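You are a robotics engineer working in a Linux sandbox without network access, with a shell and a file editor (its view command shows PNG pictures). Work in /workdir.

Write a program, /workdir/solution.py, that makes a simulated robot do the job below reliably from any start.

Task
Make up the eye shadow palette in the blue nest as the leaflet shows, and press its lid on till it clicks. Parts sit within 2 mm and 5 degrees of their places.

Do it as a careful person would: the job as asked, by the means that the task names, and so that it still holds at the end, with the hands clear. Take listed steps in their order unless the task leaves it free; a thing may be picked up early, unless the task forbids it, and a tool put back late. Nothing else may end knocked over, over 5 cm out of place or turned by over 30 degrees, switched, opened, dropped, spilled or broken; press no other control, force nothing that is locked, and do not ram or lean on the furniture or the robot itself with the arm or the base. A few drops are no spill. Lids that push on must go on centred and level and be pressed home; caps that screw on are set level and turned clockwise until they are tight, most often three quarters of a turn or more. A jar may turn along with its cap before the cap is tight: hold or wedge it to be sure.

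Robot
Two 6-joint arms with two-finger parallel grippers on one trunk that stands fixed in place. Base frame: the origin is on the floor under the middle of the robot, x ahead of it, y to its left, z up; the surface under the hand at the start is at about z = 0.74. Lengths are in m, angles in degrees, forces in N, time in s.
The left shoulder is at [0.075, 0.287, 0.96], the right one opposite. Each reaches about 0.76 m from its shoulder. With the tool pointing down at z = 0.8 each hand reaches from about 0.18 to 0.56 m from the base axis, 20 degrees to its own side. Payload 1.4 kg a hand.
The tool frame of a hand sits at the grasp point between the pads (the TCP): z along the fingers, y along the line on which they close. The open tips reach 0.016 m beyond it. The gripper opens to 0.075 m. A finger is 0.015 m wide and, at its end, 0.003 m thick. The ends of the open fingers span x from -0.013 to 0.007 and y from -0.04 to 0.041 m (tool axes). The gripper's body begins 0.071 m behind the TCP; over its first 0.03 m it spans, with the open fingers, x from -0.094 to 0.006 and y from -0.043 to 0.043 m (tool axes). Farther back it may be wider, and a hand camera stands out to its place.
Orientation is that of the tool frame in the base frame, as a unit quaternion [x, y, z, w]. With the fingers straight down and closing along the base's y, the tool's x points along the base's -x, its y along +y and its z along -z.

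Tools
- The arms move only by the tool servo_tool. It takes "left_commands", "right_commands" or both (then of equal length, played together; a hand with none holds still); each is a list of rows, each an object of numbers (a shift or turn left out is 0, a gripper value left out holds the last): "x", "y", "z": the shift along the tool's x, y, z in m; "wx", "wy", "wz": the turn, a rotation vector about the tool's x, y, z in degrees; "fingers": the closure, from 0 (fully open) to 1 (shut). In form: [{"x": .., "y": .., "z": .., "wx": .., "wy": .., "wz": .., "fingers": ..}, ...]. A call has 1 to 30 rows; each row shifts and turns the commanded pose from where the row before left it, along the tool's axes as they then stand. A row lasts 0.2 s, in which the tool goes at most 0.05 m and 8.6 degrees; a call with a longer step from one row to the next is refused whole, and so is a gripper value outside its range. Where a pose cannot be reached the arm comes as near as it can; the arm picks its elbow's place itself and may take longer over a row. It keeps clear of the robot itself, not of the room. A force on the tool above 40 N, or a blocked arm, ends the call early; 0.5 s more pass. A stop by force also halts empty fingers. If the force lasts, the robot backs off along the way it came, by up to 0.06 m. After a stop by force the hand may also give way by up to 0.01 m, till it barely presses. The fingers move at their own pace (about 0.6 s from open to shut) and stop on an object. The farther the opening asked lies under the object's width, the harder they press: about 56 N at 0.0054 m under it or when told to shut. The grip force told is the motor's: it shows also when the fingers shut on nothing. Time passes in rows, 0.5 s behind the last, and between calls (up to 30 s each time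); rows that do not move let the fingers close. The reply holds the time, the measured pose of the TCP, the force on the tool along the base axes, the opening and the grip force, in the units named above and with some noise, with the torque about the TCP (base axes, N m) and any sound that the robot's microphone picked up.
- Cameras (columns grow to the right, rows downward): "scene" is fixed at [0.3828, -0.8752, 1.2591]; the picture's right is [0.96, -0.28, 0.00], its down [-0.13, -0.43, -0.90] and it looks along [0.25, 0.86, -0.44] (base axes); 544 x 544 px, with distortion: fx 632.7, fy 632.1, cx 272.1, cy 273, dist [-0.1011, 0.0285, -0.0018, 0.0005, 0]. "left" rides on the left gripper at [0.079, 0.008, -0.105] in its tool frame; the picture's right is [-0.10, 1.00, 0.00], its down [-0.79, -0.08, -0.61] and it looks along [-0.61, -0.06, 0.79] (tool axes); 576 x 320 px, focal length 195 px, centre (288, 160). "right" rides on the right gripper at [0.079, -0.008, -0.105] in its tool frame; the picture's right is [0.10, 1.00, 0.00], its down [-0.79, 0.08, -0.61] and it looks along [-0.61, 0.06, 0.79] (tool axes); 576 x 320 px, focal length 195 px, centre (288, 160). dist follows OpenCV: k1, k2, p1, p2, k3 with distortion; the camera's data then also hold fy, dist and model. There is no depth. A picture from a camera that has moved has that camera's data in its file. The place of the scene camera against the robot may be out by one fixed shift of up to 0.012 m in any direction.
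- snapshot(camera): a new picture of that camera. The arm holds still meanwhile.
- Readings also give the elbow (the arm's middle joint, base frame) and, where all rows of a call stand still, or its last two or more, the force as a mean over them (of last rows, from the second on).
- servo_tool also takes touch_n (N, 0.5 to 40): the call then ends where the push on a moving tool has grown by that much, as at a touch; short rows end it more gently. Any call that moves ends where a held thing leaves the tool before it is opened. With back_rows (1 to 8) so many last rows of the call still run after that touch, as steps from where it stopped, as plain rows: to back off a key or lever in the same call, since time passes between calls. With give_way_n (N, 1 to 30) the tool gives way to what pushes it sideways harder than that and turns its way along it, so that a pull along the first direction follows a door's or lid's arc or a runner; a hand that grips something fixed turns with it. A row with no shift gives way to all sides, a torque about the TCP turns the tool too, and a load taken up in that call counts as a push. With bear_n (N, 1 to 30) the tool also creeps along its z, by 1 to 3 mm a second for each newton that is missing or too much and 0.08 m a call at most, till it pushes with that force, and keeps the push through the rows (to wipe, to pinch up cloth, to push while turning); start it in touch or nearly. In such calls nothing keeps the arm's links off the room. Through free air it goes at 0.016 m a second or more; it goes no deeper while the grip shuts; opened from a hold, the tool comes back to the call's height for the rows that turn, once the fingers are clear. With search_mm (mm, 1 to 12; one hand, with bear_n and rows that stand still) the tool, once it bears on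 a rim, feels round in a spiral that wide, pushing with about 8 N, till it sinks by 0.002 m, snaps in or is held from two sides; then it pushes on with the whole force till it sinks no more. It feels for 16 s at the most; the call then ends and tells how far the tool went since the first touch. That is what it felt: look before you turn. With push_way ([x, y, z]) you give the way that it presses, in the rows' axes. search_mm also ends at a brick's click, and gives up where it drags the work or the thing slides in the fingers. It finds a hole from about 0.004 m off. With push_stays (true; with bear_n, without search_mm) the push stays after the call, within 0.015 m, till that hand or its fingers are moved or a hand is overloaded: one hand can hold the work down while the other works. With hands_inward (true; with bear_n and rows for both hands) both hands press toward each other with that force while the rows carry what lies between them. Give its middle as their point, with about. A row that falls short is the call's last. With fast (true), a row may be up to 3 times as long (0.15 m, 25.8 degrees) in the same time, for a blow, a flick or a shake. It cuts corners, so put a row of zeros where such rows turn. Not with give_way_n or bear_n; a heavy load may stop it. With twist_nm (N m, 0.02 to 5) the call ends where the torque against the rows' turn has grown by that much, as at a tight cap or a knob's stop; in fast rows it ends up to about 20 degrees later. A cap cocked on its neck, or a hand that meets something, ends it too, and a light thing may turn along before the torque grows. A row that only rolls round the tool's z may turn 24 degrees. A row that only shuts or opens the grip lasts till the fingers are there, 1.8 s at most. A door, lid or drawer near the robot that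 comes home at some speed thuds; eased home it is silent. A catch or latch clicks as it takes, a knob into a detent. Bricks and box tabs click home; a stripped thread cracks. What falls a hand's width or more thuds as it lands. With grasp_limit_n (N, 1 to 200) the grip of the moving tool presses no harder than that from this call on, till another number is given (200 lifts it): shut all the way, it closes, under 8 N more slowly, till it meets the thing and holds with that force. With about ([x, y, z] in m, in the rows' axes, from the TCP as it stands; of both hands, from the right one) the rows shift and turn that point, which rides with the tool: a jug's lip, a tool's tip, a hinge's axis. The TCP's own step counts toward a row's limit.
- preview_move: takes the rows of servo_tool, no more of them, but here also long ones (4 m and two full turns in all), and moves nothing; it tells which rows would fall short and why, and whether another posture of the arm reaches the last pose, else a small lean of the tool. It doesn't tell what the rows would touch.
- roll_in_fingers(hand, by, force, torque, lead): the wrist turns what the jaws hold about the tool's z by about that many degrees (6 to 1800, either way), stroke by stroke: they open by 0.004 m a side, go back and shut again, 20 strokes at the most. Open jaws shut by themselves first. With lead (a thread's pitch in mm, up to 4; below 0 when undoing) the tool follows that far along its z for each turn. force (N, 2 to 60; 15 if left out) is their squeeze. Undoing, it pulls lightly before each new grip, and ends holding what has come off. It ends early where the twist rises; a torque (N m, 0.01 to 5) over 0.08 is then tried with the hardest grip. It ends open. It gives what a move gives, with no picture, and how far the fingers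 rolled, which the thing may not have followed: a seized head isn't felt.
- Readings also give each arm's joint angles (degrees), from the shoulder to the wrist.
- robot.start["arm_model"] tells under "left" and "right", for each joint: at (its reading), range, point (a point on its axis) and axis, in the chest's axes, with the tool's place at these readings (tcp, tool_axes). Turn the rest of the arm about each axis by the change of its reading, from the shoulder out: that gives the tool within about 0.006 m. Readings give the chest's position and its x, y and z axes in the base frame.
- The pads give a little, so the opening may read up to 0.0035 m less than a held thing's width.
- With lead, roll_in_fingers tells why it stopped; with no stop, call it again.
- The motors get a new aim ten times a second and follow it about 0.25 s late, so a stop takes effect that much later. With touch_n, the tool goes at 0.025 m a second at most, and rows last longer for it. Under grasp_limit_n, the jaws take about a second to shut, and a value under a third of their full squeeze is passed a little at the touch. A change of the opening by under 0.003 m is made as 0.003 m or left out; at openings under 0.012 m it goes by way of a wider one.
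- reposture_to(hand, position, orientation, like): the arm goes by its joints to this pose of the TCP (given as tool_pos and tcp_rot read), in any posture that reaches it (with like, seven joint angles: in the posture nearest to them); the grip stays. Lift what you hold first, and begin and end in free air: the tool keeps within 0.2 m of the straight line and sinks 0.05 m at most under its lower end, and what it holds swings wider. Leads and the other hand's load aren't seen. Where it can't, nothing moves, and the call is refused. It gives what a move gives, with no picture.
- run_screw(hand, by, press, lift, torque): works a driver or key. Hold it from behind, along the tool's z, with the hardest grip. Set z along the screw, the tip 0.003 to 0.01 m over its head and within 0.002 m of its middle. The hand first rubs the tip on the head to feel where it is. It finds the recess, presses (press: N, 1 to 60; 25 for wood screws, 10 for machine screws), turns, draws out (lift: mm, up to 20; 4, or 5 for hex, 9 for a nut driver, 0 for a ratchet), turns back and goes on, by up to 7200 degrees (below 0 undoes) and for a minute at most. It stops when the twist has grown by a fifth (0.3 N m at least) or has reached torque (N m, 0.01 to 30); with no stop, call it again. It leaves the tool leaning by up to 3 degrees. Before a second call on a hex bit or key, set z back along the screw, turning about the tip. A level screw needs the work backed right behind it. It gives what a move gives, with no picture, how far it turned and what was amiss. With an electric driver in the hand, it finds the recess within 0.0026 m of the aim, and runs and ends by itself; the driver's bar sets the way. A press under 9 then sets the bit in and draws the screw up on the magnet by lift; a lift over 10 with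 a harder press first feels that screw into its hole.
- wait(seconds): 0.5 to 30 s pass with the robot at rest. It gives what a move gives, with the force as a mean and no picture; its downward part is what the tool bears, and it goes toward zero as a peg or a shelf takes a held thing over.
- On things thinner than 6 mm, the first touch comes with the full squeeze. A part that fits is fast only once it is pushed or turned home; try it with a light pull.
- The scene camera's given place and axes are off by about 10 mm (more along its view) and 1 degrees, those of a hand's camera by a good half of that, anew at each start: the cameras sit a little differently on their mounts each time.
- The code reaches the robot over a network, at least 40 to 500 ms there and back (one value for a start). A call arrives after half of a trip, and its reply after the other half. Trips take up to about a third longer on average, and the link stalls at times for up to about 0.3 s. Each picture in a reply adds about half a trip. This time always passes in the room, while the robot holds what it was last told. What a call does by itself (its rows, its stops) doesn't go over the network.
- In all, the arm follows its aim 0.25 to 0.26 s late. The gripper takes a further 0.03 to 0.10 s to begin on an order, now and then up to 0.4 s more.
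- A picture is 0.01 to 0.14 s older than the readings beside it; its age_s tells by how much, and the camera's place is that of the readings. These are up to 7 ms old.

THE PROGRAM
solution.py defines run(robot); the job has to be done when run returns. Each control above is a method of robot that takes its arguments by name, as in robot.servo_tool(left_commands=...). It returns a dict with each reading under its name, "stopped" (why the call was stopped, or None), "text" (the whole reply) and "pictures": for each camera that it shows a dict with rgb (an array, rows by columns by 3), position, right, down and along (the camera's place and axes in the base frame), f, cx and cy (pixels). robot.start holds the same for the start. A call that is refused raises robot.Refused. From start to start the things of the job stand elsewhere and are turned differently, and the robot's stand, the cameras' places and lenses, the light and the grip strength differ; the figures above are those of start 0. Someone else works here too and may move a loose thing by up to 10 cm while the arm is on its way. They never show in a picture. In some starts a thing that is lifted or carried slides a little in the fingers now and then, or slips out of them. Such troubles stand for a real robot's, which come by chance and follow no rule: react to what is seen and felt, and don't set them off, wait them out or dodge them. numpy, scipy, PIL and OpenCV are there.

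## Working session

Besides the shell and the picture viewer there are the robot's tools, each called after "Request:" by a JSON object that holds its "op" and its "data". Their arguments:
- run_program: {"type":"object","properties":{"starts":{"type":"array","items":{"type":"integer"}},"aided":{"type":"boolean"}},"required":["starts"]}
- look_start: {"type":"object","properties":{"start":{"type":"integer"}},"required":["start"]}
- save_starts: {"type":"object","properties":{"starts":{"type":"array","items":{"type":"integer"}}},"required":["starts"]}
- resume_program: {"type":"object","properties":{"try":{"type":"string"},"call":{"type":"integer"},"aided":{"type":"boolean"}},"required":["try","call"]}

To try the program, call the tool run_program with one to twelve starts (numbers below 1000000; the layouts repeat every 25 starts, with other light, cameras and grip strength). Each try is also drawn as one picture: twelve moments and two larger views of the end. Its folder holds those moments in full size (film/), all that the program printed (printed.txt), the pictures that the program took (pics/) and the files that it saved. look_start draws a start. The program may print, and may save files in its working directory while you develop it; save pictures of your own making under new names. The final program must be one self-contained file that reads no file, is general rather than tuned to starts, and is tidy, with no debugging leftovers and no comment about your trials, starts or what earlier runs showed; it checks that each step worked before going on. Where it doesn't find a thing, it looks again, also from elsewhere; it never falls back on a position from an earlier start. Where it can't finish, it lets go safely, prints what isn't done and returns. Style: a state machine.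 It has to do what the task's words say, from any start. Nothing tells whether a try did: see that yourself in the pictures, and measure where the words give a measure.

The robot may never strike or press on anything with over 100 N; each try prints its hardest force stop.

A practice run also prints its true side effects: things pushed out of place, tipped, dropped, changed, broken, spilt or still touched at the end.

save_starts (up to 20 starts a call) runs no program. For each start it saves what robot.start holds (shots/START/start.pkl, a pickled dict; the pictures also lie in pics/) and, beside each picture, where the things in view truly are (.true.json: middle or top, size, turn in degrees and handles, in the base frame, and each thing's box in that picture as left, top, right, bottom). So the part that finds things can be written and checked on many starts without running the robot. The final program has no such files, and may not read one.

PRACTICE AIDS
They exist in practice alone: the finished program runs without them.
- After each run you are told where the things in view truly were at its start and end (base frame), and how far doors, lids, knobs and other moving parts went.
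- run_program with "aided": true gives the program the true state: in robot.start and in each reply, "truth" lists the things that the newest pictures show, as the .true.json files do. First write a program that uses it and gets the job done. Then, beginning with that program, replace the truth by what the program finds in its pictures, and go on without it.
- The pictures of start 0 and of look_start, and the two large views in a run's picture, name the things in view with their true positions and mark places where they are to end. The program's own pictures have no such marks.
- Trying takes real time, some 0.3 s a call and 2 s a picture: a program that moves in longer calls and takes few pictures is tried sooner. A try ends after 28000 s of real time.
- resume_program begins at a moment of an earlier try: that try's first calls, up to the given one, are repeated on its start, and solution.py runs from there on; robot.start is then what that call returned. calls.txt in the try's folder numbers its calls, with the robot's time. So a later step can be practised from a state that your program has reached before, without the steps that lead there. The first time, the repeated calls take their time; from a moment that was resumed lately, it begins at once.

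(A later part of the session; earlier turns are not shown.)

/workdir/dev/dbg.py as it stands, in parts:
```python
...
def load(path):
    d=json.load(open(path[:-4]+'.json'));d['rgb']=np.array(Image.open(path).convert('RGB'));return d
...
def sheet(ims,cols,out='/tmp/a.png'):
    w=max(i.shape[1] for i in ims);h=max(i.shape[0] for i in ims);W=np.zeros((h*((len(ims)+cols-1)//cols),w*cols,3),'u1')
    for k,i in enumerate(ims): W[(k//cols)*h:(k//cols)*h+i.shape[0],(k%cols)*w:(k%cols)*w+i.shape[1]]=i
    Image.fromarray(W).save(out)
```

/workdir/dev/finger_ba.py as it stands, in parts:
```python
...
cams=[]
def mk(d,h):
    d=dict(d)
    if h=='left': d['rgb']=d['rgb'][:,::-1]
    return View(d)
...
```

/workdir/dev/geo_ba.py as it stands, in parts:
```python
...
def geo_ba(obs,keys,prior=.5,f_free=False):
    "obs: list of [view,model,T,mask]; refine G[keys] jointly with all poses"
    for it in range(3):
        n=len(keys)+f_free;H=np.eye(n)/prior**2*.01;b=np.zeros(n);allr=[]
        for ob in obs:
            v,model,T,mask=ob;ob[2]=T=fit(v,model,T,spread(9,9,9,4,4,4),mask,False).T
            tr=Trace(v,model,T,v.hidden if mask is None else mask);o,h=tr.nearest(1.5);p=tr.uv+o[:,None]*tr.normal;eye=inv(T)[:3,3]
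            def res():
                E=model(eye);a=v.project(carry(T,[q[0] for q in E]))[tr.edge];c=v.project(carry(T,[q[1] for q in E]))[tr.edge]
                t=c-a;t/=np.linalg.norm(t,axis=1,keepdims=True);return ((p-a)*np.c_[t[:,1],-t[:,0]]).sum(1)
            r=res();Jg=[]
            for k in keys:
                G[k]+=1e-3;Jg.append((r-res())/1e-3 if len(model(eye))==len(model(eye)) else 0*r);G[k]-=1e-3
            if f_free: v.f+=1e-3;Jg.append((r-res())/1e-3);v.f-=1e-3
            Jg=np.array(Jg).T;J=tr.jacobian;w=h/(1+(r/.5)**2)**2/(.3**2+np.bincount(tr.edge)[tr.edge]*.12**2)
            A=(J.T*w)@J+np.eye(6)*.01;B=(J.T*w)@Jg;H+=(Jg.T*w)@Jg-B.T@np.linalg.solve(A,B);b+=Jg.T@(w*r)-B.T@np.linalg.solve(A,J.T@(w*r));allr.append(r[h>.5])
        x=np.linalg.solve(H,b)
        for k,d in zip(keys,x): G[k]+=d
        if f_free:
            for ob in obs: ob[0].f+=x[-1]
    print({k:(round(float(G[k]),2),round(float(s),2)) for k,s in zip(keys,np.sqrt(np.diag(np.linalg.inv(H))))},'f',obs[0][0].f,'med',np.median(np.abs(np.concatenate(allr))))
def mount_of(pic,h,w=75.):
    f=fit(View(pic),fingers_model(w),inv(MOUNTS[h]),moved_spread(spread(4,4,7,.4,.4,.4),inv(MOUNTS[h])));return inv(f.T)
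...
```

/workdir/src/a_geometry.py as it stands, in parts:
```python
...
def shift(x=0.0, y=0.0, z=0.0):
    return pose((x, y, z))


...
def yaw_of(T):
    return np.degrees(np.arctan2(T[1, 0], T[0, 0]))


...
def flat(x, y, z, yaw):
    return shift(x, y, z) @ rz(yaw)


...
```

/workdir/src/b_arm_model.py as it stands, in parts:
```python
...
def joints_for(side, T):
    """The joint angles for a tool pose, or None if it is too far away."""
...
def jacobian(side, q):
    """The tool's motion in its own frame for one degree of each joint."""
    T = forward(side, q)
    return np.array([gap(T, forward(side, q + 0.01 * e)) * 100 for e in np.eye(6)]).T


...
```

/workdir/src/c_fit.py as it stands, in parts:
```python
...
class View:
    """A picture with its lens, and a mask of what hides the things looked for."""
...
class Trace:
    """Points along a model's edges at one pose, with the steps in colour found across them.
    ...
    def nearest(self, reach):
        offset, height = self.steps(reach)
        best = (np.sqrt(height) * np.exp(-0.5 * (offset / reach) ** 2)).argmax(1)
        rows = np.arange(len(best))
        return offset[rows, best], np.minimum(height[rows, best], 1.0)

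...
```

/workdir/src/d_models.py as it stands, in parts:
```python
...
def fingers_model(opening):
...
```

```bash
cd /workdir && cat solution.py dev/lib0.py dev/finger_ba.py dev/nest1.py; ls runs/008_start3 runs/008_start3/pics | head -50; cat shots/3/pics/000_scene.true.json | head -60
```

```text
import sys; sys.path.insert(0,'/workdir/dev')
from lib0 import *
def run(robot):
    A={h:Arm(robot,h) for h in('left','right')}
    log=[];rng=np.random.default_rng(int(robot.start['left_tool_pos'][0]*1e4));known={}
    def note(o):
        for t in o.get('truth',[]):
            if 'pan' not in t['name']: known[t['name']]=t
    def snap(a,tag):
        o=robot.snapshot(camera=a.h);note(o);log.append((tag,a.h,a.o,o));return o
    def face(y,lean=0): return Rz(y)@DOWN@Ry(-lean)
    note(robot.start)
    for h,s in(('left',1),('right',-1)):
        a=A[h];a.quiet=True
        a.go([.3,s*.3,.86],face(-s*70,-15),extra=1)
        for f in (0,.25,.5,.72,.9):
            a.call([{'fingers':f},{},{}]);snap(a,'finger')
        a.call([{'fingers':0}])
        a.go([.42,s*.3,.92],face(0));snap(a,'survey')
    for h,names in(('left',['palette case','palette insert','palette lid']),('right',['shadow applicator','second palette tray','second palette tray'])):
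        a=A[h]
        for name in names:
            n=0
            for k in range(3000):
                c=np.array(known[name]['centre'])
                yaw=rng.uniform(-115,115);lean=[0,10,25,40][n];R=face(yaw,lean+rng.uniform(-3,3))
                p=c+Rz(yaw)@[rng.uniform(.0,.03)+lean*.0005,rng.uniform(-.03,.03),0];p[2]=.802
                q=ik(h,p,R)
                if q is None or (q<LO+3).any() or (q>HI-3).any() or q[2]<25 or p[0]>.62: continue
                a.go(a.cp+[0,0,.02],a.cR);a.go(p+[0,0,.015],R);a.go(p,R,extra=1);snap(a,name);n+=1
                if n==4: break
    pickle.dump(log,open('log.pkl','wb'))
import numpy as np, pickle
from scipy.spatial.transform import Rotation as Rot
np.set_printoptions(precision=4,suppress=True,linewidth=160)
DOWN=np.diag([-1.,1,-1])
def Rz(d): return Rot.from_euler('z',d,degrees=True).as_matrix()
def Ry(d): return Rot.from_euler('y',d,degrees=True).as_matrix()
def Rx(d): return Rot.from_euler('x',d,degrees=True).as_matrix()
SH={'left':np.array([.06,.3,.96]),'right':np.array([.06,-.3,.96])}
TW=np.array([.044,0,.1663]);L1=.264;L2=np.hypot(.245,.06);A2=np.degrees(np.arctan2(.06,.245))
LO=np.array([-148,-88,2,-88,-88,-118.]);HI=np.array([148,118,175,88,88,118.])
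def fk(h,a):
    B=Rz(a[0]);ph=a[1]+a[2]+a[3]-180
    W=SH[h]+B@(np.array([.02,0,0])+Ry(a[1])@[0,0,L1]+Ry(a[1]+a[2]-90)@[.245,0,.06]+Ry(ph)@[0,0,-.074])
    R=B@Ry(ph)@Rx(a[4])@Rz(a[5])@DOWN
    return W+R@TW,R
def ik(h,p,R):
    W=p-R@TW-SH[h];a1=np.degrees(np.arctan2(W[1],W[0]))
    ph,a5,a6=Rot.from_matrix(Rz(-a1)@R@DOWN).as_euler('YXZ',degrees=True)
    J=Rz(-a1)@W+Ry(ph)@[0,0,.074]-[.02,0,0];d=np.hypot(J[0],J[2])
    c=(d*d-L1*L1-L2*L2)/(2*L1*L2)
    if abs(c)>1: return None
    e=np.arccos(c);a2=np.degrees(np.arctan2(J[0],J[2])-np.arctan2(L2*np.sin(e),L1+L2*c));a3=np.degrees(e)+A2
    return np.array([a1,a2,a3,ph+180-a2-a3,a5,a6])
def canon(h,q):
    s=1 if h=='left' else -1
    return np.array([-s*q[0],q[1],q[3],q[4],s*(q[5]-90),s*q[6]])
class Arm:
    def __init__(s,robot,h):
        s.r=robot;s.h=h;s.take(robot.start);s.cp,s.cR=s.p.copy(),s.R.copy();s.quiet=False
    def take(s,o):
        s.o=o;s.p=np.array(o[s.h+'_tool_pos']);s.R=Rot.from_quat(o[s.h+'_tcp_rot']).as_matrix()
        s.q=canon(s.h,o[s.h+'_joint angles'])
    def go(s,p,R,n0=1,extra=0,**kw):
        p=np.array(p,float);a0=ik(s.h,s.cp,s.cR);a1=ik(s.h,p,R)
        if a1 is None or (a1<LO+1).any() or (a1>HI-1).any(): print('UNREACHABLE',p,a1);return False
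        n=n0
        while 1:
            P=[fk(s.h,a0+(a1-a0)*k/n) for k in range(n+1)]
            rows=[]
            for (p0,R0),(p1,R1) in zip(P,P[1:]):
                t=R0.T@(p1-p0);w=np.degrees(Rot.from_matrix(R0.T@R1).as_rotvec())
                rows.append(dict(zip(('x','y','z','wx','wy','wz'),map(float,[*t,*w]))))
                if np.linalg.norm(t)>.04 or np.linalg.norm(w)>8: break
            else: break
            n+=1
        rows+=[{}]*extra
        for i in range(0,len(rows),30):
            s.take(s.r.servo_tool(**{s.h+'_commands':rows[i:i+30]},**kw))
        s.cp,s.cR=p.copy(),R.copy();s.rep('go');return True
    def call(s,rows,**kw):
        s.take(s.r.servo_tool(**{s.h+'_commands':rows},**kw));s.rep('call')
    def rep(s,t):
        if s.quiet: return
        a=ik(s.h,s.cp,s.cR);b=ik(s.h,s.p,s.R)
        print(t,s.h[0],s.o['time_s'],s.p,'e',(1e3*(s.p-s.cp)).round(1),'dq',(b-a).round(2) if b is not None else None,'F',s.o[s.h+'_force'],'w',s.o[s.h+'_gripper_width'],s.o['stopped'] or '')
from dbg import *
from scipy.optimize import least_squares
MOUNT=pose((79.4,-7.9,-104.7))@rz(84.39)@rx(-37.74)
LUM=np.ones(3)/3
O=np.array([(4.4,2.2,15.3),(4.4,3.9,5),(4.4,6.4,-7),(4.4,8.2,-13.5),(4.4,15,-29),(4.4,22,-47)])
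I=np.array([(3,0,16),(-6.5,0,16),(-11,0,12),(-18,0,2),(-32,.3,-13),(-44,1,-24)])
def edges(O,I,w):
    E=[]
    for s in(1,-1):
        o=O*[1,s,1]+[0,s*w/2,0];i=I*[1,s,1]+[0,s*w/2,0]
        for k in range(len(o)-1): E.append((o[k],o[k+1],s*LUM/25))
        for k in range(len(i)-1): E.append((i[k],i[k+1],-s*LUM/25*(w>19 or s>0)*(w>3)))
    return E
cams=[]
def mk(d,h):
    d=dict(d)
    if h=='left': d['rgb']=d['rgb'][:,::-1]
    return View(d)
for s in range(30):
    S=pickle.load(open(f'/workdir/shots/{s}/start.pkl','rb'))
    for h in('left','right'): cams.append([(mk(S['pictures'][h],h),75.)])
for s in(2,4):
    L=pickle.load(open(f'/workdir/runs/006_start{s}/log.pkl','rb'))
    for hand in('left','right'):
        cams.append([(mk(o['pictures'][h],h),75*(1-f)) for f,(t,h,a,b,o) in zip((0,.25,.5,.72,.9,1),[l for l in L if l[0]=='finger' and l[1]==hand])])
cov=moved_spread(spread(4,4,7,.7,.7,.7),inv(MOUNT))
Ts=[]
for c in cams:
    f=fit(c[0][0],lambda e:edges(O,I,75),inv(MOUNT),cov);Ts.append(f.T)
dw={}
for it in range(4):
    obs=[]
    for ci,c in enumerate(cams):
        for vi,(v,w) in enumerate(c):
            tr=Trace(v,lambda e:edges(O,I,w+dw.get((ci,vi),0)),Ts[ci],v.hidden);o,h=tr.nearest(2.);k=h>.8
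            obs.append((ci,vi,w,tr.edge[k],(tr.uv+o[:,None]*tr.normal)[k],v))
    ex=[(o[0],o[1]) for o in obs if o[1]>0];n=len(cams)
    def unpack(x):
        return O+x[:18].reshape(6,3),I+x[18:36].reshape(6,3),[T@from_vector(x[36+6*i:42+6*i]) for i,T in enumerate(Ts)],dict(zip(ex,x[36+6*n:]))
    def res1(ob,O_,I_,T,d):
        ci,vi,w,e,p,v=ob;E=edges(O_,I_,w+d);a=v.project(carry(T,[q[0] for q in E]))[e];b=v.project(carry(T,[q[1] for q in E]))[e]
        t=b-a;t/=np.linalg.norm(t,axis=1,keepdims=True);return ((p-a)*np.c_[t[:,1],-t[:,0]]).sum(1)
    x=np.r_[np.zeros(36+6*n),[dw.get(k,0) for k in ex]]
    for g in range(3):
        O_,I_,T_,d_=unpack(x);H=np.zeros((len(x),)*2);b=np.zeros(len(x));allr=[]
        for ob in obs:
            ci=ob[0];d=d_.get(ob[:2],0);r=res1(ob,O_,I_,T_[ci],d);idx=list(range(36))+list(range(36+6*ci,42+6*ci));J=[]
            for k in range(36):
                e=np.zeros(36);e[k]=1e-3;J.append((res1(ob,O_+e[:18].reshape(6,3),I_+e[18:].reshape(6,3),T_[ci],d)-r)/1e-3)
            for k in range(6): J.append((res1(ob,O_,I_,Ts[ci]@from_vector(x[36+6*ci:42+6*ci]+np.eye(6)[k]*1e-3),d)-r)/1e-3)
            if ob[1]>0: idx.append(36+6*n+ex.index(ob[:2]));J.append((res1(ob,O_,I_,T_[ci],d+1e-3)-r)/1e-3)
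            J=np.array(J).T;w=1/(1+(r/.3)**2)/.5**2;H[np.ix_(idx,idx)]+=(J.T*w)@J;b[idx]-=J.T@(w*r);allr.append(r)
        P=np.linalg.inv(cov)
        for ci in range(n):
            k=slice(36+6*ci,42+6*ci);H[k,k]+=P;b[k]-=P@gap(inv(MOUNT),T_[ci])
        pw=np.r_[np.tile([1,1,100],6),np.tile([100,1,1],6),np.zeros(6*n),np.ones(len(ex))*4].astype(float);pw[19]=pw[22]=1e4
        H+=np.diag(pw);b-=pw*x;x=x+np.linalg.solve(H,b)
    O,I,Ts,dw=unpack(x);print(it,np.median(np.abs(np.concatenate(allr))))
print(O.round(2).tolist(),I.round(2).tolist(),{k:round(v,2) for k,v in dw.items()},sep='\n')
D=np.array([gap(MOUNT,inv(T)) for T in Ts]);print(D.mean(0),D.std(0),np.abs(D).max(0));print(D[:8])
sheet([draw(cams[i][j][0],[(lambda e:edges(O,I,cams[i][j][1]),Ts[i],None)],3,(150,125,280,140)) for i,j in((0,0),(1,0),(62,3),(63,5))],2)
from geo_ba import *
out=[];obs=[];ims=[]
for s in(2,4):
    L=pickle.load(open(f'/workdir/runs/006_start{s}/log.pkl','rb'));M={}
    for tag,h,cp,cR,o in L:
        if 'pictures' not in o or h not in o['pictures']: continue
        d=o['pictures'][h]
        if tag=='finger':
            if h not in M: M[h]=mount_of(d,h)
            continue
        t=[t for t in o['truth'] if t['name']=='palette nest'][0];N=flat(t['centre'][0]*1e3,t['centre'][1]*1e3,756,t['yaw'])
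        tool=campose(d)@inv(MOUNTS[h]);v=masked(d,M[h],75);g=inv(tool@M[h])@N
        t0=time.time();f=fit(v,nest_model,g,moved_spread(spread(6,6,6,3,3,3),M[h]@g))
        print(s,h[0],tag,round(f.share,2),f.count,round(time.time()-t0,2),to_vector(N@inv(f.T)@inv(M[h]))[:3]-tool[:3,3],to_vector(N@inv(f.T)@inv(M[h])@inv(tool))[3:]) if tag=='nest' and (s==2 or f.share<.7) else 0
        out.append((s,h,tag,tool,N,M[h],f.share));obs.append([v,nest_model,f.T,None])
        if len(ims)<4 and len(out)%7==1: ims.append(draw(v,[(nest_model,f.T,None)],2,(60,0,456,260)))
sheet(ims,2)
good=[o for o,u in zip(obs,out) if u[2]=='nest' and u[-1]>.7]
geo_ba(good,['pw','ph','py','lw','lh','ly','sw','sh','nd','nh'],f_free=True)
for o in obs: o[0].f=194.7
geo_ba(good,['pw','ph','py','lw','lh','ly','sw','sh','nd','nh'])
pickle.dump([u+(fit(*o[:3],spread(9,9,9,4,4,4),None,False).T,) for u,o in zip(out,obs)],open('/tmp/nestfits.pkl','wb'))
runs/008_start3:
calls.txt
film
film.png
log.pkl
pics
printed.txt
solution.py

runs/008_start3/pics:
000_left.json
000_left.png
000_right.json
000_right.png
000_scene.json
000_scene.png
003_left.json
003_left.png
006_left.json
006_left.png
008_left.json
008_left.png
010_left.json
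010_left.png
012_left.json
012_left.png
016_left.json
016_left.png
020_right.json
020_right.png
022_right.json
022_right.png
024_right.json
024_right.png
027_right.json
027_right.png
029_right.json
029_right.png
033_right.json
033_right.png
037_left.json
037_left.png
043_left.json
043_left.png
048_left.json
048_left.png
053_left.json
053_left.png
058_left.json
058_left.png
{"time_s": 0.0, "things": [{"name": "palette nest", "centre": [0.439, -0.026, 0.748], "size": [0.22, 0.11, 0.016], "yaw": 49.0, "tilt": 0, "foot_top_z": [0.74, 0.756], "box": [230, 288, 263, 317]}, {"name": "palette case", "centre": [0.413, 0.27, 0.757], "size": [0.17, 0.056, 0.01], "yaw": -70.0, "tilt": 0, "foot_top_z": [0.752, 0.762], "box": [172, 270, 200, 284]}, {"name": "palette insert", "centre": [0.496, 0.3, 0.757], "size": [0.163, 0.049, 0.01], "yaw": -70.0, "tilt": 0, "foot_top_z": [0.752, 0.762], "box": [187, 264, 228, 277]}, {"name": "eye shadow pan", "centre": [0.619, -0.268, 0.756], "size": [0.021, 0.026, 0.007], "yaw": -93.0, "tilt": 0, "foot_top_z": [0.753, 0.76], "box": [325, 305, 335, 310]}, {"name": "eye shadow pan", "centre": [0.616, -0.336, 0.756], "size": [0.021, 0.026, 0.007], "yaw": -93.0, "tilt": 0, "foot_top_z": [0.753, 0.76], "box": [340, 311, 349, 317]}, {"name": "eye shadow pan", "centre": [0.613, -0.403, 0.756], "size": [0.021, 0.026, 0.007], "yaw": -93.0, "tilt": 0, "foot_top_z": [0.753, 0.76], "box": [353, 318, 363, 324]}, {"name": "eye shadow pan", "centre": [0.54, -0.264, 0.756], "size": [0.021, 0.026, 0.007], "yaw": -93.0, "tilt": 0, "foot_top_z": [0.753, 0.76], "box": [309, 311, 318, 316]}, {"name": "eye shadow pan", "centre": [0.536, -0.332, 0.756], "size": [0.021, 0.026, 0.007], "yaw": -93.0, "tilt": 0, "foot_top_z": [0.753, 0.76], "box": [322, 318, 331, 324]}, {"name":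 "eye shadow pan", "centre": [0.533, -0.4, 0.756], "size": [0.021, 0.026, 0.007], "yaw": -93.0, "tilt": 0, "foot_top_z": [0.753, 0.76], "box": [335, 325, 345, 331]}, {"name": "shadow applicator", "centre": [0.451, -0.328, 0.756], "size": [0.089, 0.008, 0.007], "yaw": -93.0, "tilt": 0, "foot_top_z": [0.753, 0.76], "box": [298, 322, 317, 334]}, {"name": "palette lid", "centre": [0.579, 0.331, 0.757], "size": [0.17, 0.056, 0.011], "yaw": -70.0, "tilt": 0, "foot_top_z": [0.752, 0.762], "box": [199, 260, 240, 270]}, {"name": "yellow t-shirt", "centre": [0.31, -0.686, 0.775], "corners": [[0.242, -0.795, 0.744], [0.421, -0.675, 0.751], [0.373, -0.584, 0.747], [0.22, -0.664, 0.752]], "top_z": 0.868, "own_corners": [[0.305, -0.767, 0.742], [0.287, -0.691, 0.741], [0.408, -0.67, 0.741], [0.237, -0.747, 0.743]], "lies_open": 0.17, "neck": [0.362, -0.594, 0.742], "box": [326, 345, 391, 417]}, {"name": "first palette tray", "centre": [0.496, 0.3, 0.75], "size": [0.24, 0.28, 0.02], "yaw": -70.0, "tilt": 0, "foot_top_z": [0.74, 0.76], "box": [162, 257, 250, 289]}, {"name": "second palette tray", "centre": [0.531, -0.332, 0.746], "size": [0.24, 0.28, 0.013], "yaw": -93.0, "tilt": 0, "foot_top_z": [0.74, 0.753], "box": [271, 300, 379, 350]}]}
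```

View /workdir/start0/pics/000_scene.png

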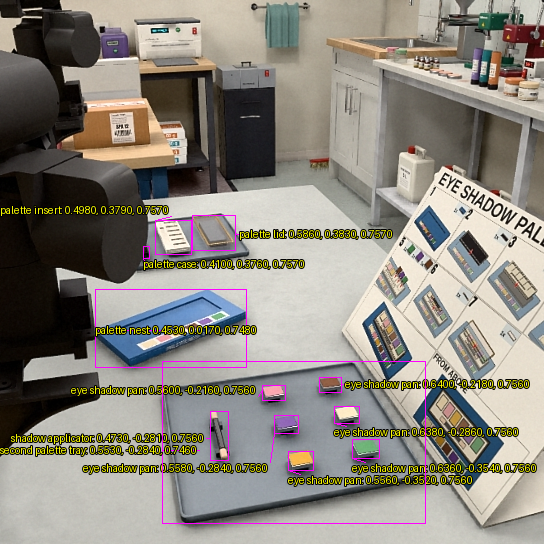

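```bash
cd /workdir && cat > dev/s1.py <<'E'
from dbg import *
s=sys.argv[1];tags=sys.argv[2].split(',')
L=pickle.load(open(f'/workdir/runs/008_start{s}/log.pkl','rb'))
ims=[o['pictures'][h]['rgb'] for t,h,r,o in L if any(k in t for k in tags)]
sheet(ims,3)
for t,h,r,o in L:
    if t=='finger': print(h,r[h+'_gripper_width'])
E
cd dev && python s1.py 3 "palette case,palette insert,palette lid"
```

```text
left 0.075
left 0.0561
left 0.0381
left 0.0209
left 0.0079
right 0.075
right 0.0561
right 0.0381
right 0.0209
right 0.0079
```

View /tmp/a.png

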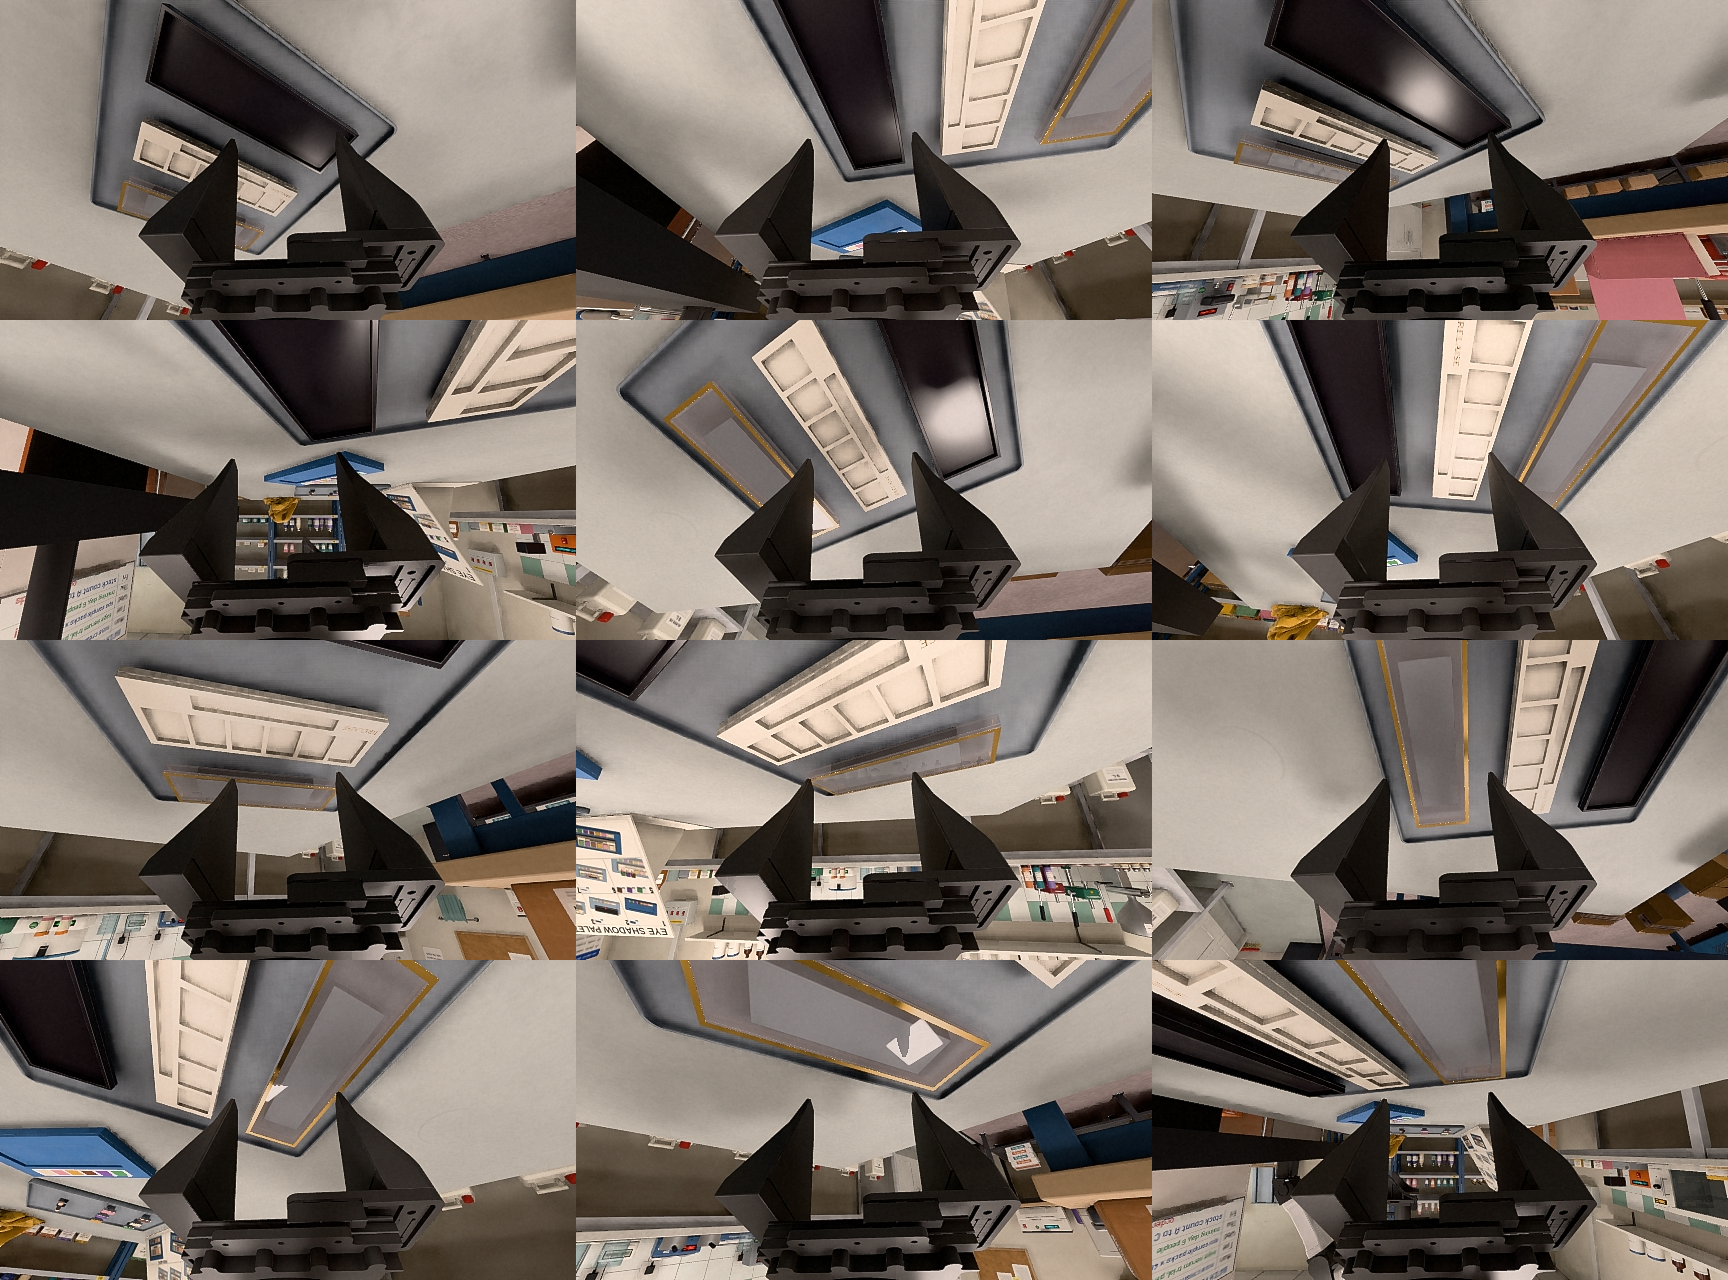

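```bash
cd /workdir/dev && cat > s2.py <<'E'
from dbg import *
def pics(s,tags):
    L=pickle.load(open(f'/workdir/runs/008_start{s}/log.pkl','rb'))
    return [o['pictures'][h]['rgb'] for t,h,r,o in L if any(k in t for k in tags)]
def crop(im,x,y,w,h,sc,g=1):
    return cv2.resize((255*(im[y:y+h,x:x+w]/255)**g).astype('u1'),None,fx=sc,fy=sc,interpolation=cv2.INTER_CUBIC)
if __name__=='__main__':
    P=pics(3,['palette case','palette insert','palette lid'])
    sheet([crop(P[11],0,0,200,140,4,.5),crop(P[9],0,0,200,140,4,.5),crop(P[6],100,20,200,140,4,.9),crop(P[7],240,40,200,140,4,.8)],2)
E
python s2.py
```

```text
(no output)
```

View /tmp/a.png

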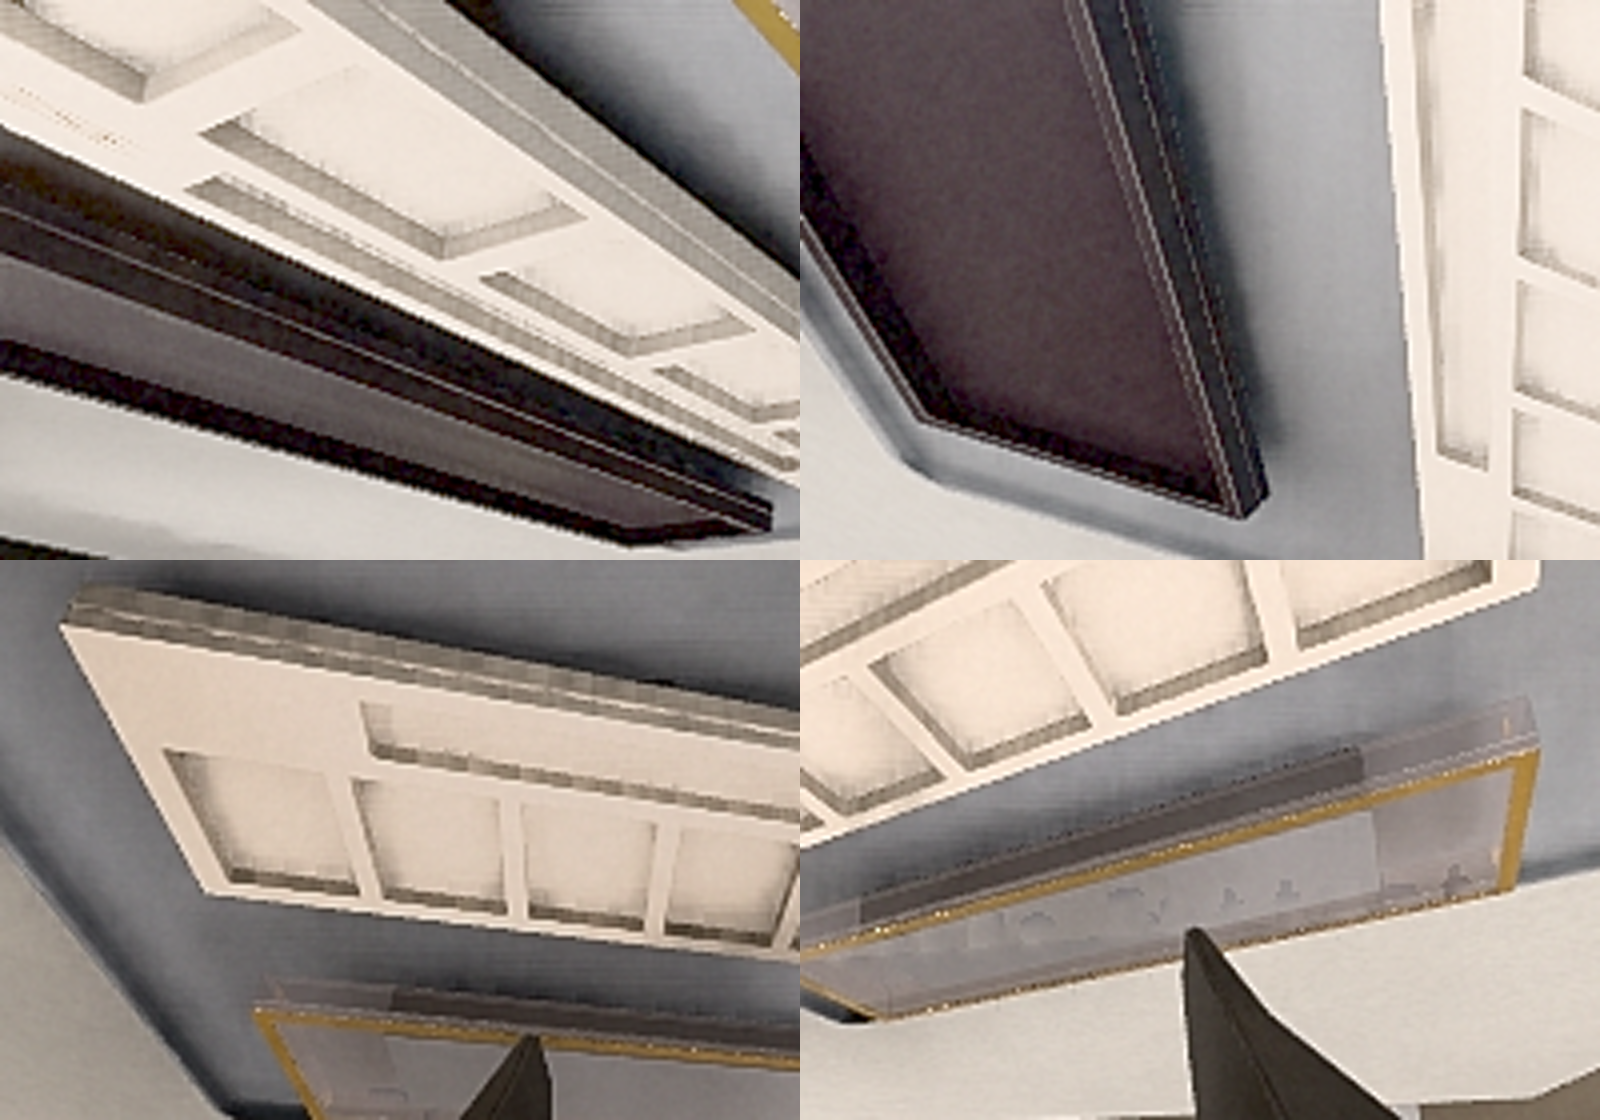

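```bash
cd /workdir/dev && cat > reach1.py <<'E'
from dbg import *
def things(s):
    T=json.load(open(f'/workdir/shots/{s}/pics/000_scene.true.json'))['things'];out={}
    for f in ('left','right'):
        T+=json.load(open(f'/workdir/shots/{s}/pics/000_{f}.true.json'))['things']
    pans={}
    for t in T:
        if 'yaw' not in t: continue
        P=flat(t['centre'][0]*1e3,t['centre'][1]*1e3,t['foot_top_z'][1]*1e3,t['yaw'])
        if 'pan' in t['name']: pans[tuple(t['centre'])]=P
        else: out[t['name'].split()[-1] if 'tray' not in t['name'] else t['name'].split()[0]]=P
    return out,list(pans.values())
def ok(side,T,elbow=28):
    for up in(0,25):
        q=joints_for(side,shift(z=up)@T)
        if q is None or (q<JOINT_LOW+5).any() or (q>JOINT_HIGH-5).any() or q[2]<elbow: return False
    return True
def grip(yaw,lean,side=0,off=0): return shift(off,0,-4)@rz(yaw)@DOWN@rx(side)@ry(-lean)@shift(-3,0,-15.5)
if __name__=='__main__':
  for s in range(25):
    o,pans=things(s);N=o.get('nest');line=f'{s} nest {N[0,3]:.0f} {N[1,3]:.0f} {yaw_of(N):.0f}:'
    for name in('case','insert','lid'):
        if name not in o: line+=' ?';continue
        P=o[name];best=None;pick=None;pl=None
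        for sl in(0,4,8,12,16,20):
          for y,l,off,sg in itertools.product((0,180),(0,10,-10,20,30),(0,25,-25),(1,-1)):
            g=grip(y,l,sl*sg,off)
            if ok('left',P@g):
                if pick is None: pick=sl
                for flip in((0,180) if name!='insert' else (0,)):
                    if best is None and ok('left',N@shift(0,8,8)@rz(flip)@g): best=(sl,l,off)
            if pl is None and name=='lid':
                for a in('left','right'):
                    if ok(a,N@shift(0,8,8)@g): pl=(a[0],sl,l,off)
        line+=f' {name} pick{pick} {best}'
    line+=f' place{pl}'
    n=0;m=0
    for k in range(6):
        W=N@shift((k-2.5)*26,15,12)
        m+=any(ok(a,W@grip(y,l)) for a in SIDE for y in(0,90,180,270) for l in(0,10,-10,20,30))
        P=pans[k%len(pans)]
        n+=any(ok('right',P@grip(y,l)) and ok('right',W@rz(f)@grip(y,l)) for f in(0,180) for y in(0,90,180,270) for l in(0,10,-10,20,25,30))
    print(line,'pans direct',n,'placeable',m)
E
python reach1.py
```

```text
0 nest 453 17 25: case pick0 (0, 0, 0) insert pick0 (0, 0, 0) lid pick4 (4, 0, 0) place('l', 0, 0, 0) pans direct 6 placeable 6
1 nest 409 -7 -50: case pick0 (0, 0, 0) insert pick0 (0, 0, 0) lid pick8 (8, 20, 25) place('r', 0, 0, 0) pans direct 6 placeable 6
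2 nest 397 38 -102: case pick0 (0, -10, 25) insert pick0 (0, 0, 25) lid pick4 (4, -10, 0) place('l', 0, 0, 0) pans direct 6 placeable 6
3 nest 439 -26 49: case pick0 (0, 0, 0) insert pick0 (0, 0, 0) lid pick0 (0, 10, 0) place('r', 0, 0, 0) pans direct 6 placeable 6
4 nest 384 -93 -175: case pick0 (0, 10, 0) insert pick0 (0, 10, 0) lid pick8 (8, 20, 0) place('r', 0, 0, 0) pans direct 6 placeable 6
5 nest 417 9 28: case pick0 (0, 0, 0) insert pick0 (0, 0, 0) lid pick8 (8, 0, 0) place('r', 0, 0, 0) pans direct 6 placeable 6
6 nest 432 -75 -37: case pick0 (0, 10, 25) insert pick0 None lid pick12 (12, 20, 25) place('r', 0, 0, 0) pans direct 6 placeable 6
7 nest 477 -33 -149: case pick0 (0, 0, 25) insert pick0 (0, 0, 25) lid pick4 (4, 0, 0) place('l', 0, 0, 25) pans direct 4 placeable 6
8 nest 448 94 156: case pick0 (0, 0, 0) insert pick0 (0, 0, 0) lid pick16 (16, 0, 0) place('r', 0, 0, 25) pans direct 6 placeable 6
9 nest 472 -95 131: case pick0 (0, 20, -25) insert pick0 None lid pick0 (0, 20, -25) place('r', 0, 0, 0) pans direct 6 placeable 6
10 nest 413 -19 -42: case pick0 (0, 0, 0) insert pick0 (0, 0, 0) lid pick0 (0, 0, -25) place('r', 0, 0, 0) pans direct 6 placeable 6
11 nest 426 96 151: case pick0 (0, 0, 0) insert pick0 (0, 0, 0) lid pick8 (8, 0, 25) place('r', 0, 0, 0) pans direct 6 placeable 6
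12 nest 451 -94 67: case pick0 (0, 0, 25) insert pick0 (0, 0, 25) lid pick12 (16, 0, 0) place('r', 0, 0, 0) pans direct 6 placeable 6
13 nest 399 9 -139: case pick0 (0, 0, 0) insert pick0 (0, 0, 0) lid pick4 (4, 0, 0) place('l', 0, 0, 0) pans direct 6 placeable 6
14 nest 428 58 27: case pick0 (0, 0, 0) insert pick0 (0, 0, 0) lid pick16 (16, 0, -25) place('l', 0, 0, 0) pans direct 6 placeable 6
15 nest 479 50 -113: case pick0 (0, 0, 0) insert pick0 (0, 0, 0) lid pick4 (4, 0, 0) place('l', 0, 0, 0) pans direct 3 placeable 6
16 nest 466 16 46: case pick0 (0, 0, 25) insert pick0 (0, 0, 0) lid pick8 (8, -10, 0) place('l', 0, 0, 0) pans direct 6 placeable 6
17 nest 444 46 -25: case pick0 (0, 0, 0) insert pick0 (0, 0, 0) lid pick4 (4, 0, 0) place('l', 0, 0, 0) pans direct 6 placeable 6
18 nest 449 11 -93: case pick0 (0, -10, 25) insert pick0 (4, 0, 25) lid pick0 (0, -10, 25) place('l', 0, 0, 0) pans direct 6 placeable 6
19 nest 413 55 -165: case pick0 (0, 0, 0) insert pick0 (0, 0, 25) lid pick0 (0, 30, 25) place('l', 0, 0, 0) pans direct 6 placeable 6
20 nest 421 -58 23: case pick0 (0, 0, 0) insert pick0 (0, 0, 0) lid pick8 (8, 20, 0) place('r', 0, 0, 0) pans direct 6 placeable 6
21 nest 431 10 27: case pick0 (0, 0, 0) insert pick0 (0, 0, 0) lid pick4 (4, 0, 0) place('l', 0, 0, 0) pans direct 6 placeable 6
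22 nest 384 -30 -1: case pick0 (0, 0, 0) insert pick0 (0, 0, 0) lid pick8 (8, 0, -25) place('r', 0, 0, 0) pans direct 6 placeable 6
23 nest 457 -67 38: case pick0 (0, 0, 25) insert pick0 (0, 30, 0) lid pick8 (8, 30, 0) place('r', 0, 0, 0) pans direct 6 placeable 6
24 nest 395 53 -24: case pick0 (0, 0, 0) insert pick0 (0, 0, 0) lid pick8 (8, -10, 0) place('r', 0, 0, 0) pans direct 6 placeable 6
```

```bash
cd /workdir/dev
cat > f2.py <<'E'
from geo_ba import *
from scipy.optimize import least_squares
# joint fit of mount over several openings, and residual width per picture
for s in(3,9,17):
    L=pickle.load(open(f'/workdir/runs/008_start{s}/log.pkl','rb'))
    for h in SIDE:
        ob=[(View(o['pictures'][h]),r[h+'_gripper_width']*1e3) for t,hh,r,o in L if t=='finger' and hh==h]
        M=mount_of([o['pictures'][h] for t,hh,r,o in L if t=='finger' and hh==h][0],h);T=inv(M)
        out=[]
        for v,w in ob:
            tr=Trace(v,fingers_model(w),T,v.hidden);o,hh=tr.nearest(2.);k=hh>.8
            E=fingers_model(w);sg=np.sign([e[0][1] for e in E])[tr.edge];J=tr.jacobian[:,1]*sg/2
            back=(tr.edge%10)<5
            kk=k&back
            out.append(((J[kk]@o[kk])/(J[kk]@J[kk]),np.std(o[kk])))
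        print(s,h,gap(MOUNTS[h],M),np.array(out).T)
E
python f2.py
```

```text
Traceback (most recent call last):
  File "/workdir/dev/f2.py", line 12, in <module>
    E=fingers_model(w);sg=np.sign([e[0][1] for e in E])[tr.edge];J=tr.jacobian[:,1]*sg/2
                                                    ^
TypeError: 'function' object is not iterable
```

```bash
cd /workdir/dev && sed -i 's/E=fingers_model(w);sg/E=fingers_model(w)(0);sg/' f2.py && python f2.py
```

```text
3 left [ 2.11  3.74 -1.31 -0.2   0.08 -0.88] [[0.04 0.09 0.19 0.47 0.61]
 [0.1  0.15 0.15 0.35 0.47]]
3 right [-2.1  -5.07  8.2  -0.51  0.21 -0.44] [[-0.01  0.03  0.16  0.5   0.63]
 [ 0.06  0.06  0.14  0.39  0.52]]
9 left [ 1.91  0.62  4.   -0.1   0.11 -0.02] [[0.02 0.31 0.27 0.31 0.52]
 [0.09 0.33 0.34 0.23 0.42]]
9 right [ 1.87 -2.59  0.03  0.15  0.16  0.57] [[0.01 0.26 0.12 0.33 0.55]
 [0.07 0.17 0.1  0.23 0.4 ]]
17 left [-1.21  1.06  6.07  0.14 -0.06  0.48] [[-0.03  0.11  0.22  0.31  0.61]
 [ 0.22  0.14  0.18  0.25  0.48]]
17 right [-3.16  3.71 -4.09 -0.01 -0.07  0.31] [[-0.09  0.11  0.28  0.35  0.67]
 [ 0.13  0.13  0.21  0.27  0.48]]
```

```bash
cd /workdir/dev && python - <<'E'
s=open('finger_ba.py').read()
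s=s.replace("O=np.array([(4.4,2.2,15.3),(4.4,3.9,5),(4.4,6.4,-7),(4.4,8.2,-13.5),(4.4,15,-29),(4.4,22,-47)])","O=FINGER_BACK.copy()")
s=s.replace("I=np.array([(3,0,16),(-6.5,0,16),(-11,0,12),(-18,0,2),(-32,.3,-13),(-44,1,-24)])","I=FINGER_FACE.copy()")
a=s.index("for s in(2,4):");b=s.index("cov=moved")
s=s[:a]+'''for s in(3,9,17):
    L=pickle.load(open(f'/workdir/runs/008_start{s}/log.pkl','rb'))
    for hand in('left','right'):
        cams.append([(mk(o['pictures'][h],h),r[h+'_gripper_width']*1e3) for (t,h,r,o) in L if t=='finger' and h==hand])
'''+s[b:]
s=s.replace("np.ones(len(ex))*4].astype(float);pw[19]=pw[22]=1e4","np.ones(len(ex))*400].astype(float)").replace("for it in range(4)","for it in range(3)").replace("(62,3),(63,5)","(62,3),(63,4)").replace("((0,0),(1,0),","((60,0),(61,2),")
open('finger_ba2.py','w').write(s)
E
time python finger_ba2.py
```

```text
0 0.05827727671559835
1 0.05647900487757429
2 0.056502017139726884
[[5.09, 2.66, 15.3], [5.3, 4.38, 5.0], [5.11, 6.65, -7.1], [5.59, 7.54, -13.15], [5.5, 14.29, -29.0], [5.59, 21.78, -47.0]]
[[3.0, 0.18, 15.07], [-6.3, 0.32, 15.32], [-10.95, 0.2, 9.11], [-18.0, 0.18, 1.24], [-31.99, 1.14, -14.14], [-43.96, 1.91, -27.65]]
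{(60, 1): np.float64(-0.02), (60, 2): np.float64(-0.04), (60, 3): np.float64(-0.0), (60, 4): np.float64(-0.0), (61, 1): np.float64(-0.02), (61, 2): np.float64(-0.04), (61, 3): np.float64(0.04), (61, 4): np.float64(0.04), (62, 1): np.float64(0.02), (62, 2): np.float64(-0.03), (62, 3): np.float64(-0.05), (62, 4): np.float64(-0.01), (63, 1): np.float64(0.02), (63, 2): np.float64(-0.05), (63, 3): np.float64(-0.03), (63, 4): np.float64(0.01), (64, 1): np.float64(-0.0), (64, 2): np.float64(-0.0), (64, 3): np.float64(-0.04), (64, 4): np.float64(0.03), (65, 1): np.float64(0.01), (65, 2): np.float64(0.03), (65, 3): np.float64(0.03), (65, 4): np.float64(0.05)}
[ 0.47  1.21  0.34 -0.09  0.02  0.01] [3.31 3.66 6.65 0.36 0.31 0.38] [ 8.53  7.88 15.15  0.88  0.69  1.17]
[[ -2.76  -1.69   8.24   0.02   0.27   0.1 ]
 [ -3.41  -0.68 -10.95   0.09   0.39   0.24]
 [  6.72  -4.17  -5.5   -0.03   0.33   0.23]
 [  2.22   7.64  -8.85  -0.3    0.36  -0.18]
 [  2.93   5.48   9.34  -0.45   0.31  -0.4 ]
 [  0.72   0.98  -2.27  -0.17  -0.35  -0.23]
 [ -1.65   3.61  -2.5   -0.16  -0.24   0.94]
 [ -2.28  -5.52   7.13  -0.61   0.28  -0.52]]
real	0m7.665s
user	0m9.535s
sys	0m0.487s
```

View /tmp/a.png

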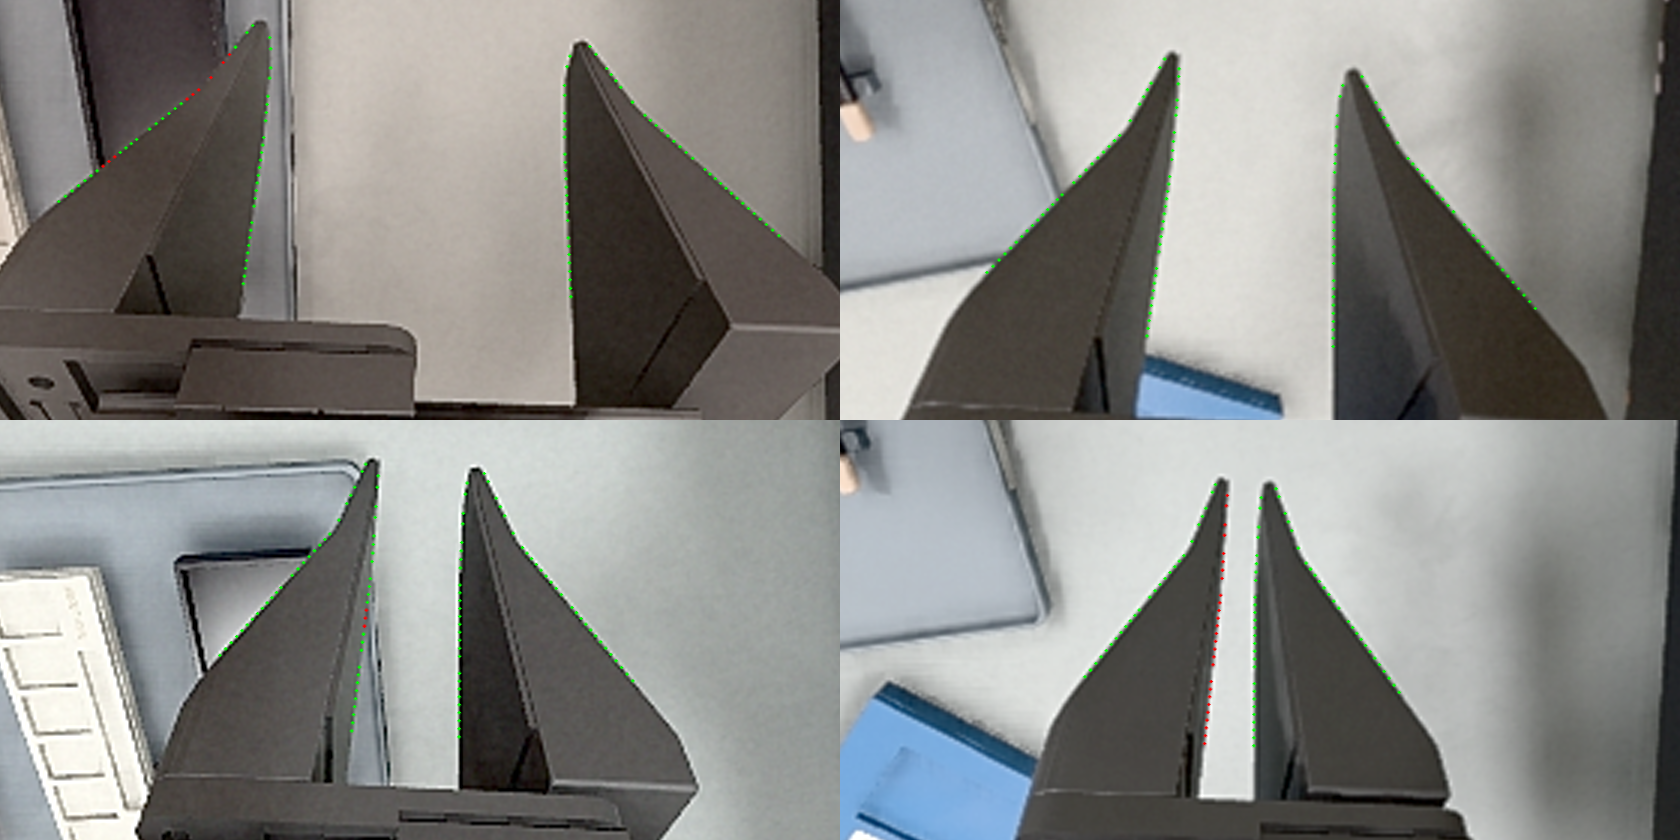

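```bash
cd /workdir/dev && python - <<'E'
import re
s=open('../src/d_models.py').read()
s=re.sub(r"FINGER_BACK = .*","FINGER_BACK = np.array([(5.1, 2.66, 15.3), (5.3, 4.38, 5.0), (5.1, 6.65, -7.1), (5.6, 7.54, -13.15), (5.5, 14.29, -29.0), (5.6, 21.78, -47.0)])",s)
s=re.sub(r"FINGER_FACE = .*","FINGER_FACE = np.array([(3.0, 0.2, 15.1), (-6.3, 0.3, 15.3), (-10.95, 0.2, 9.1), (-18.0, 0.2, 1.25), (-32.0, 1.14, -14.15), (-44.0, 1.9, -27.65)])",s)
open('../src/d_models.py','w').write(s)
E
python - <<'E'
from s2 import *
P=pics(3,['applicator','second'])+pics(9,['applicator','second'])
sheet([crop(P[k],60,0,456,200,1.2) for k in (0,1,2,3,4,5,6,7,8,12,16,17,18,20,22)],3)
E
```

```text
(no output)
```

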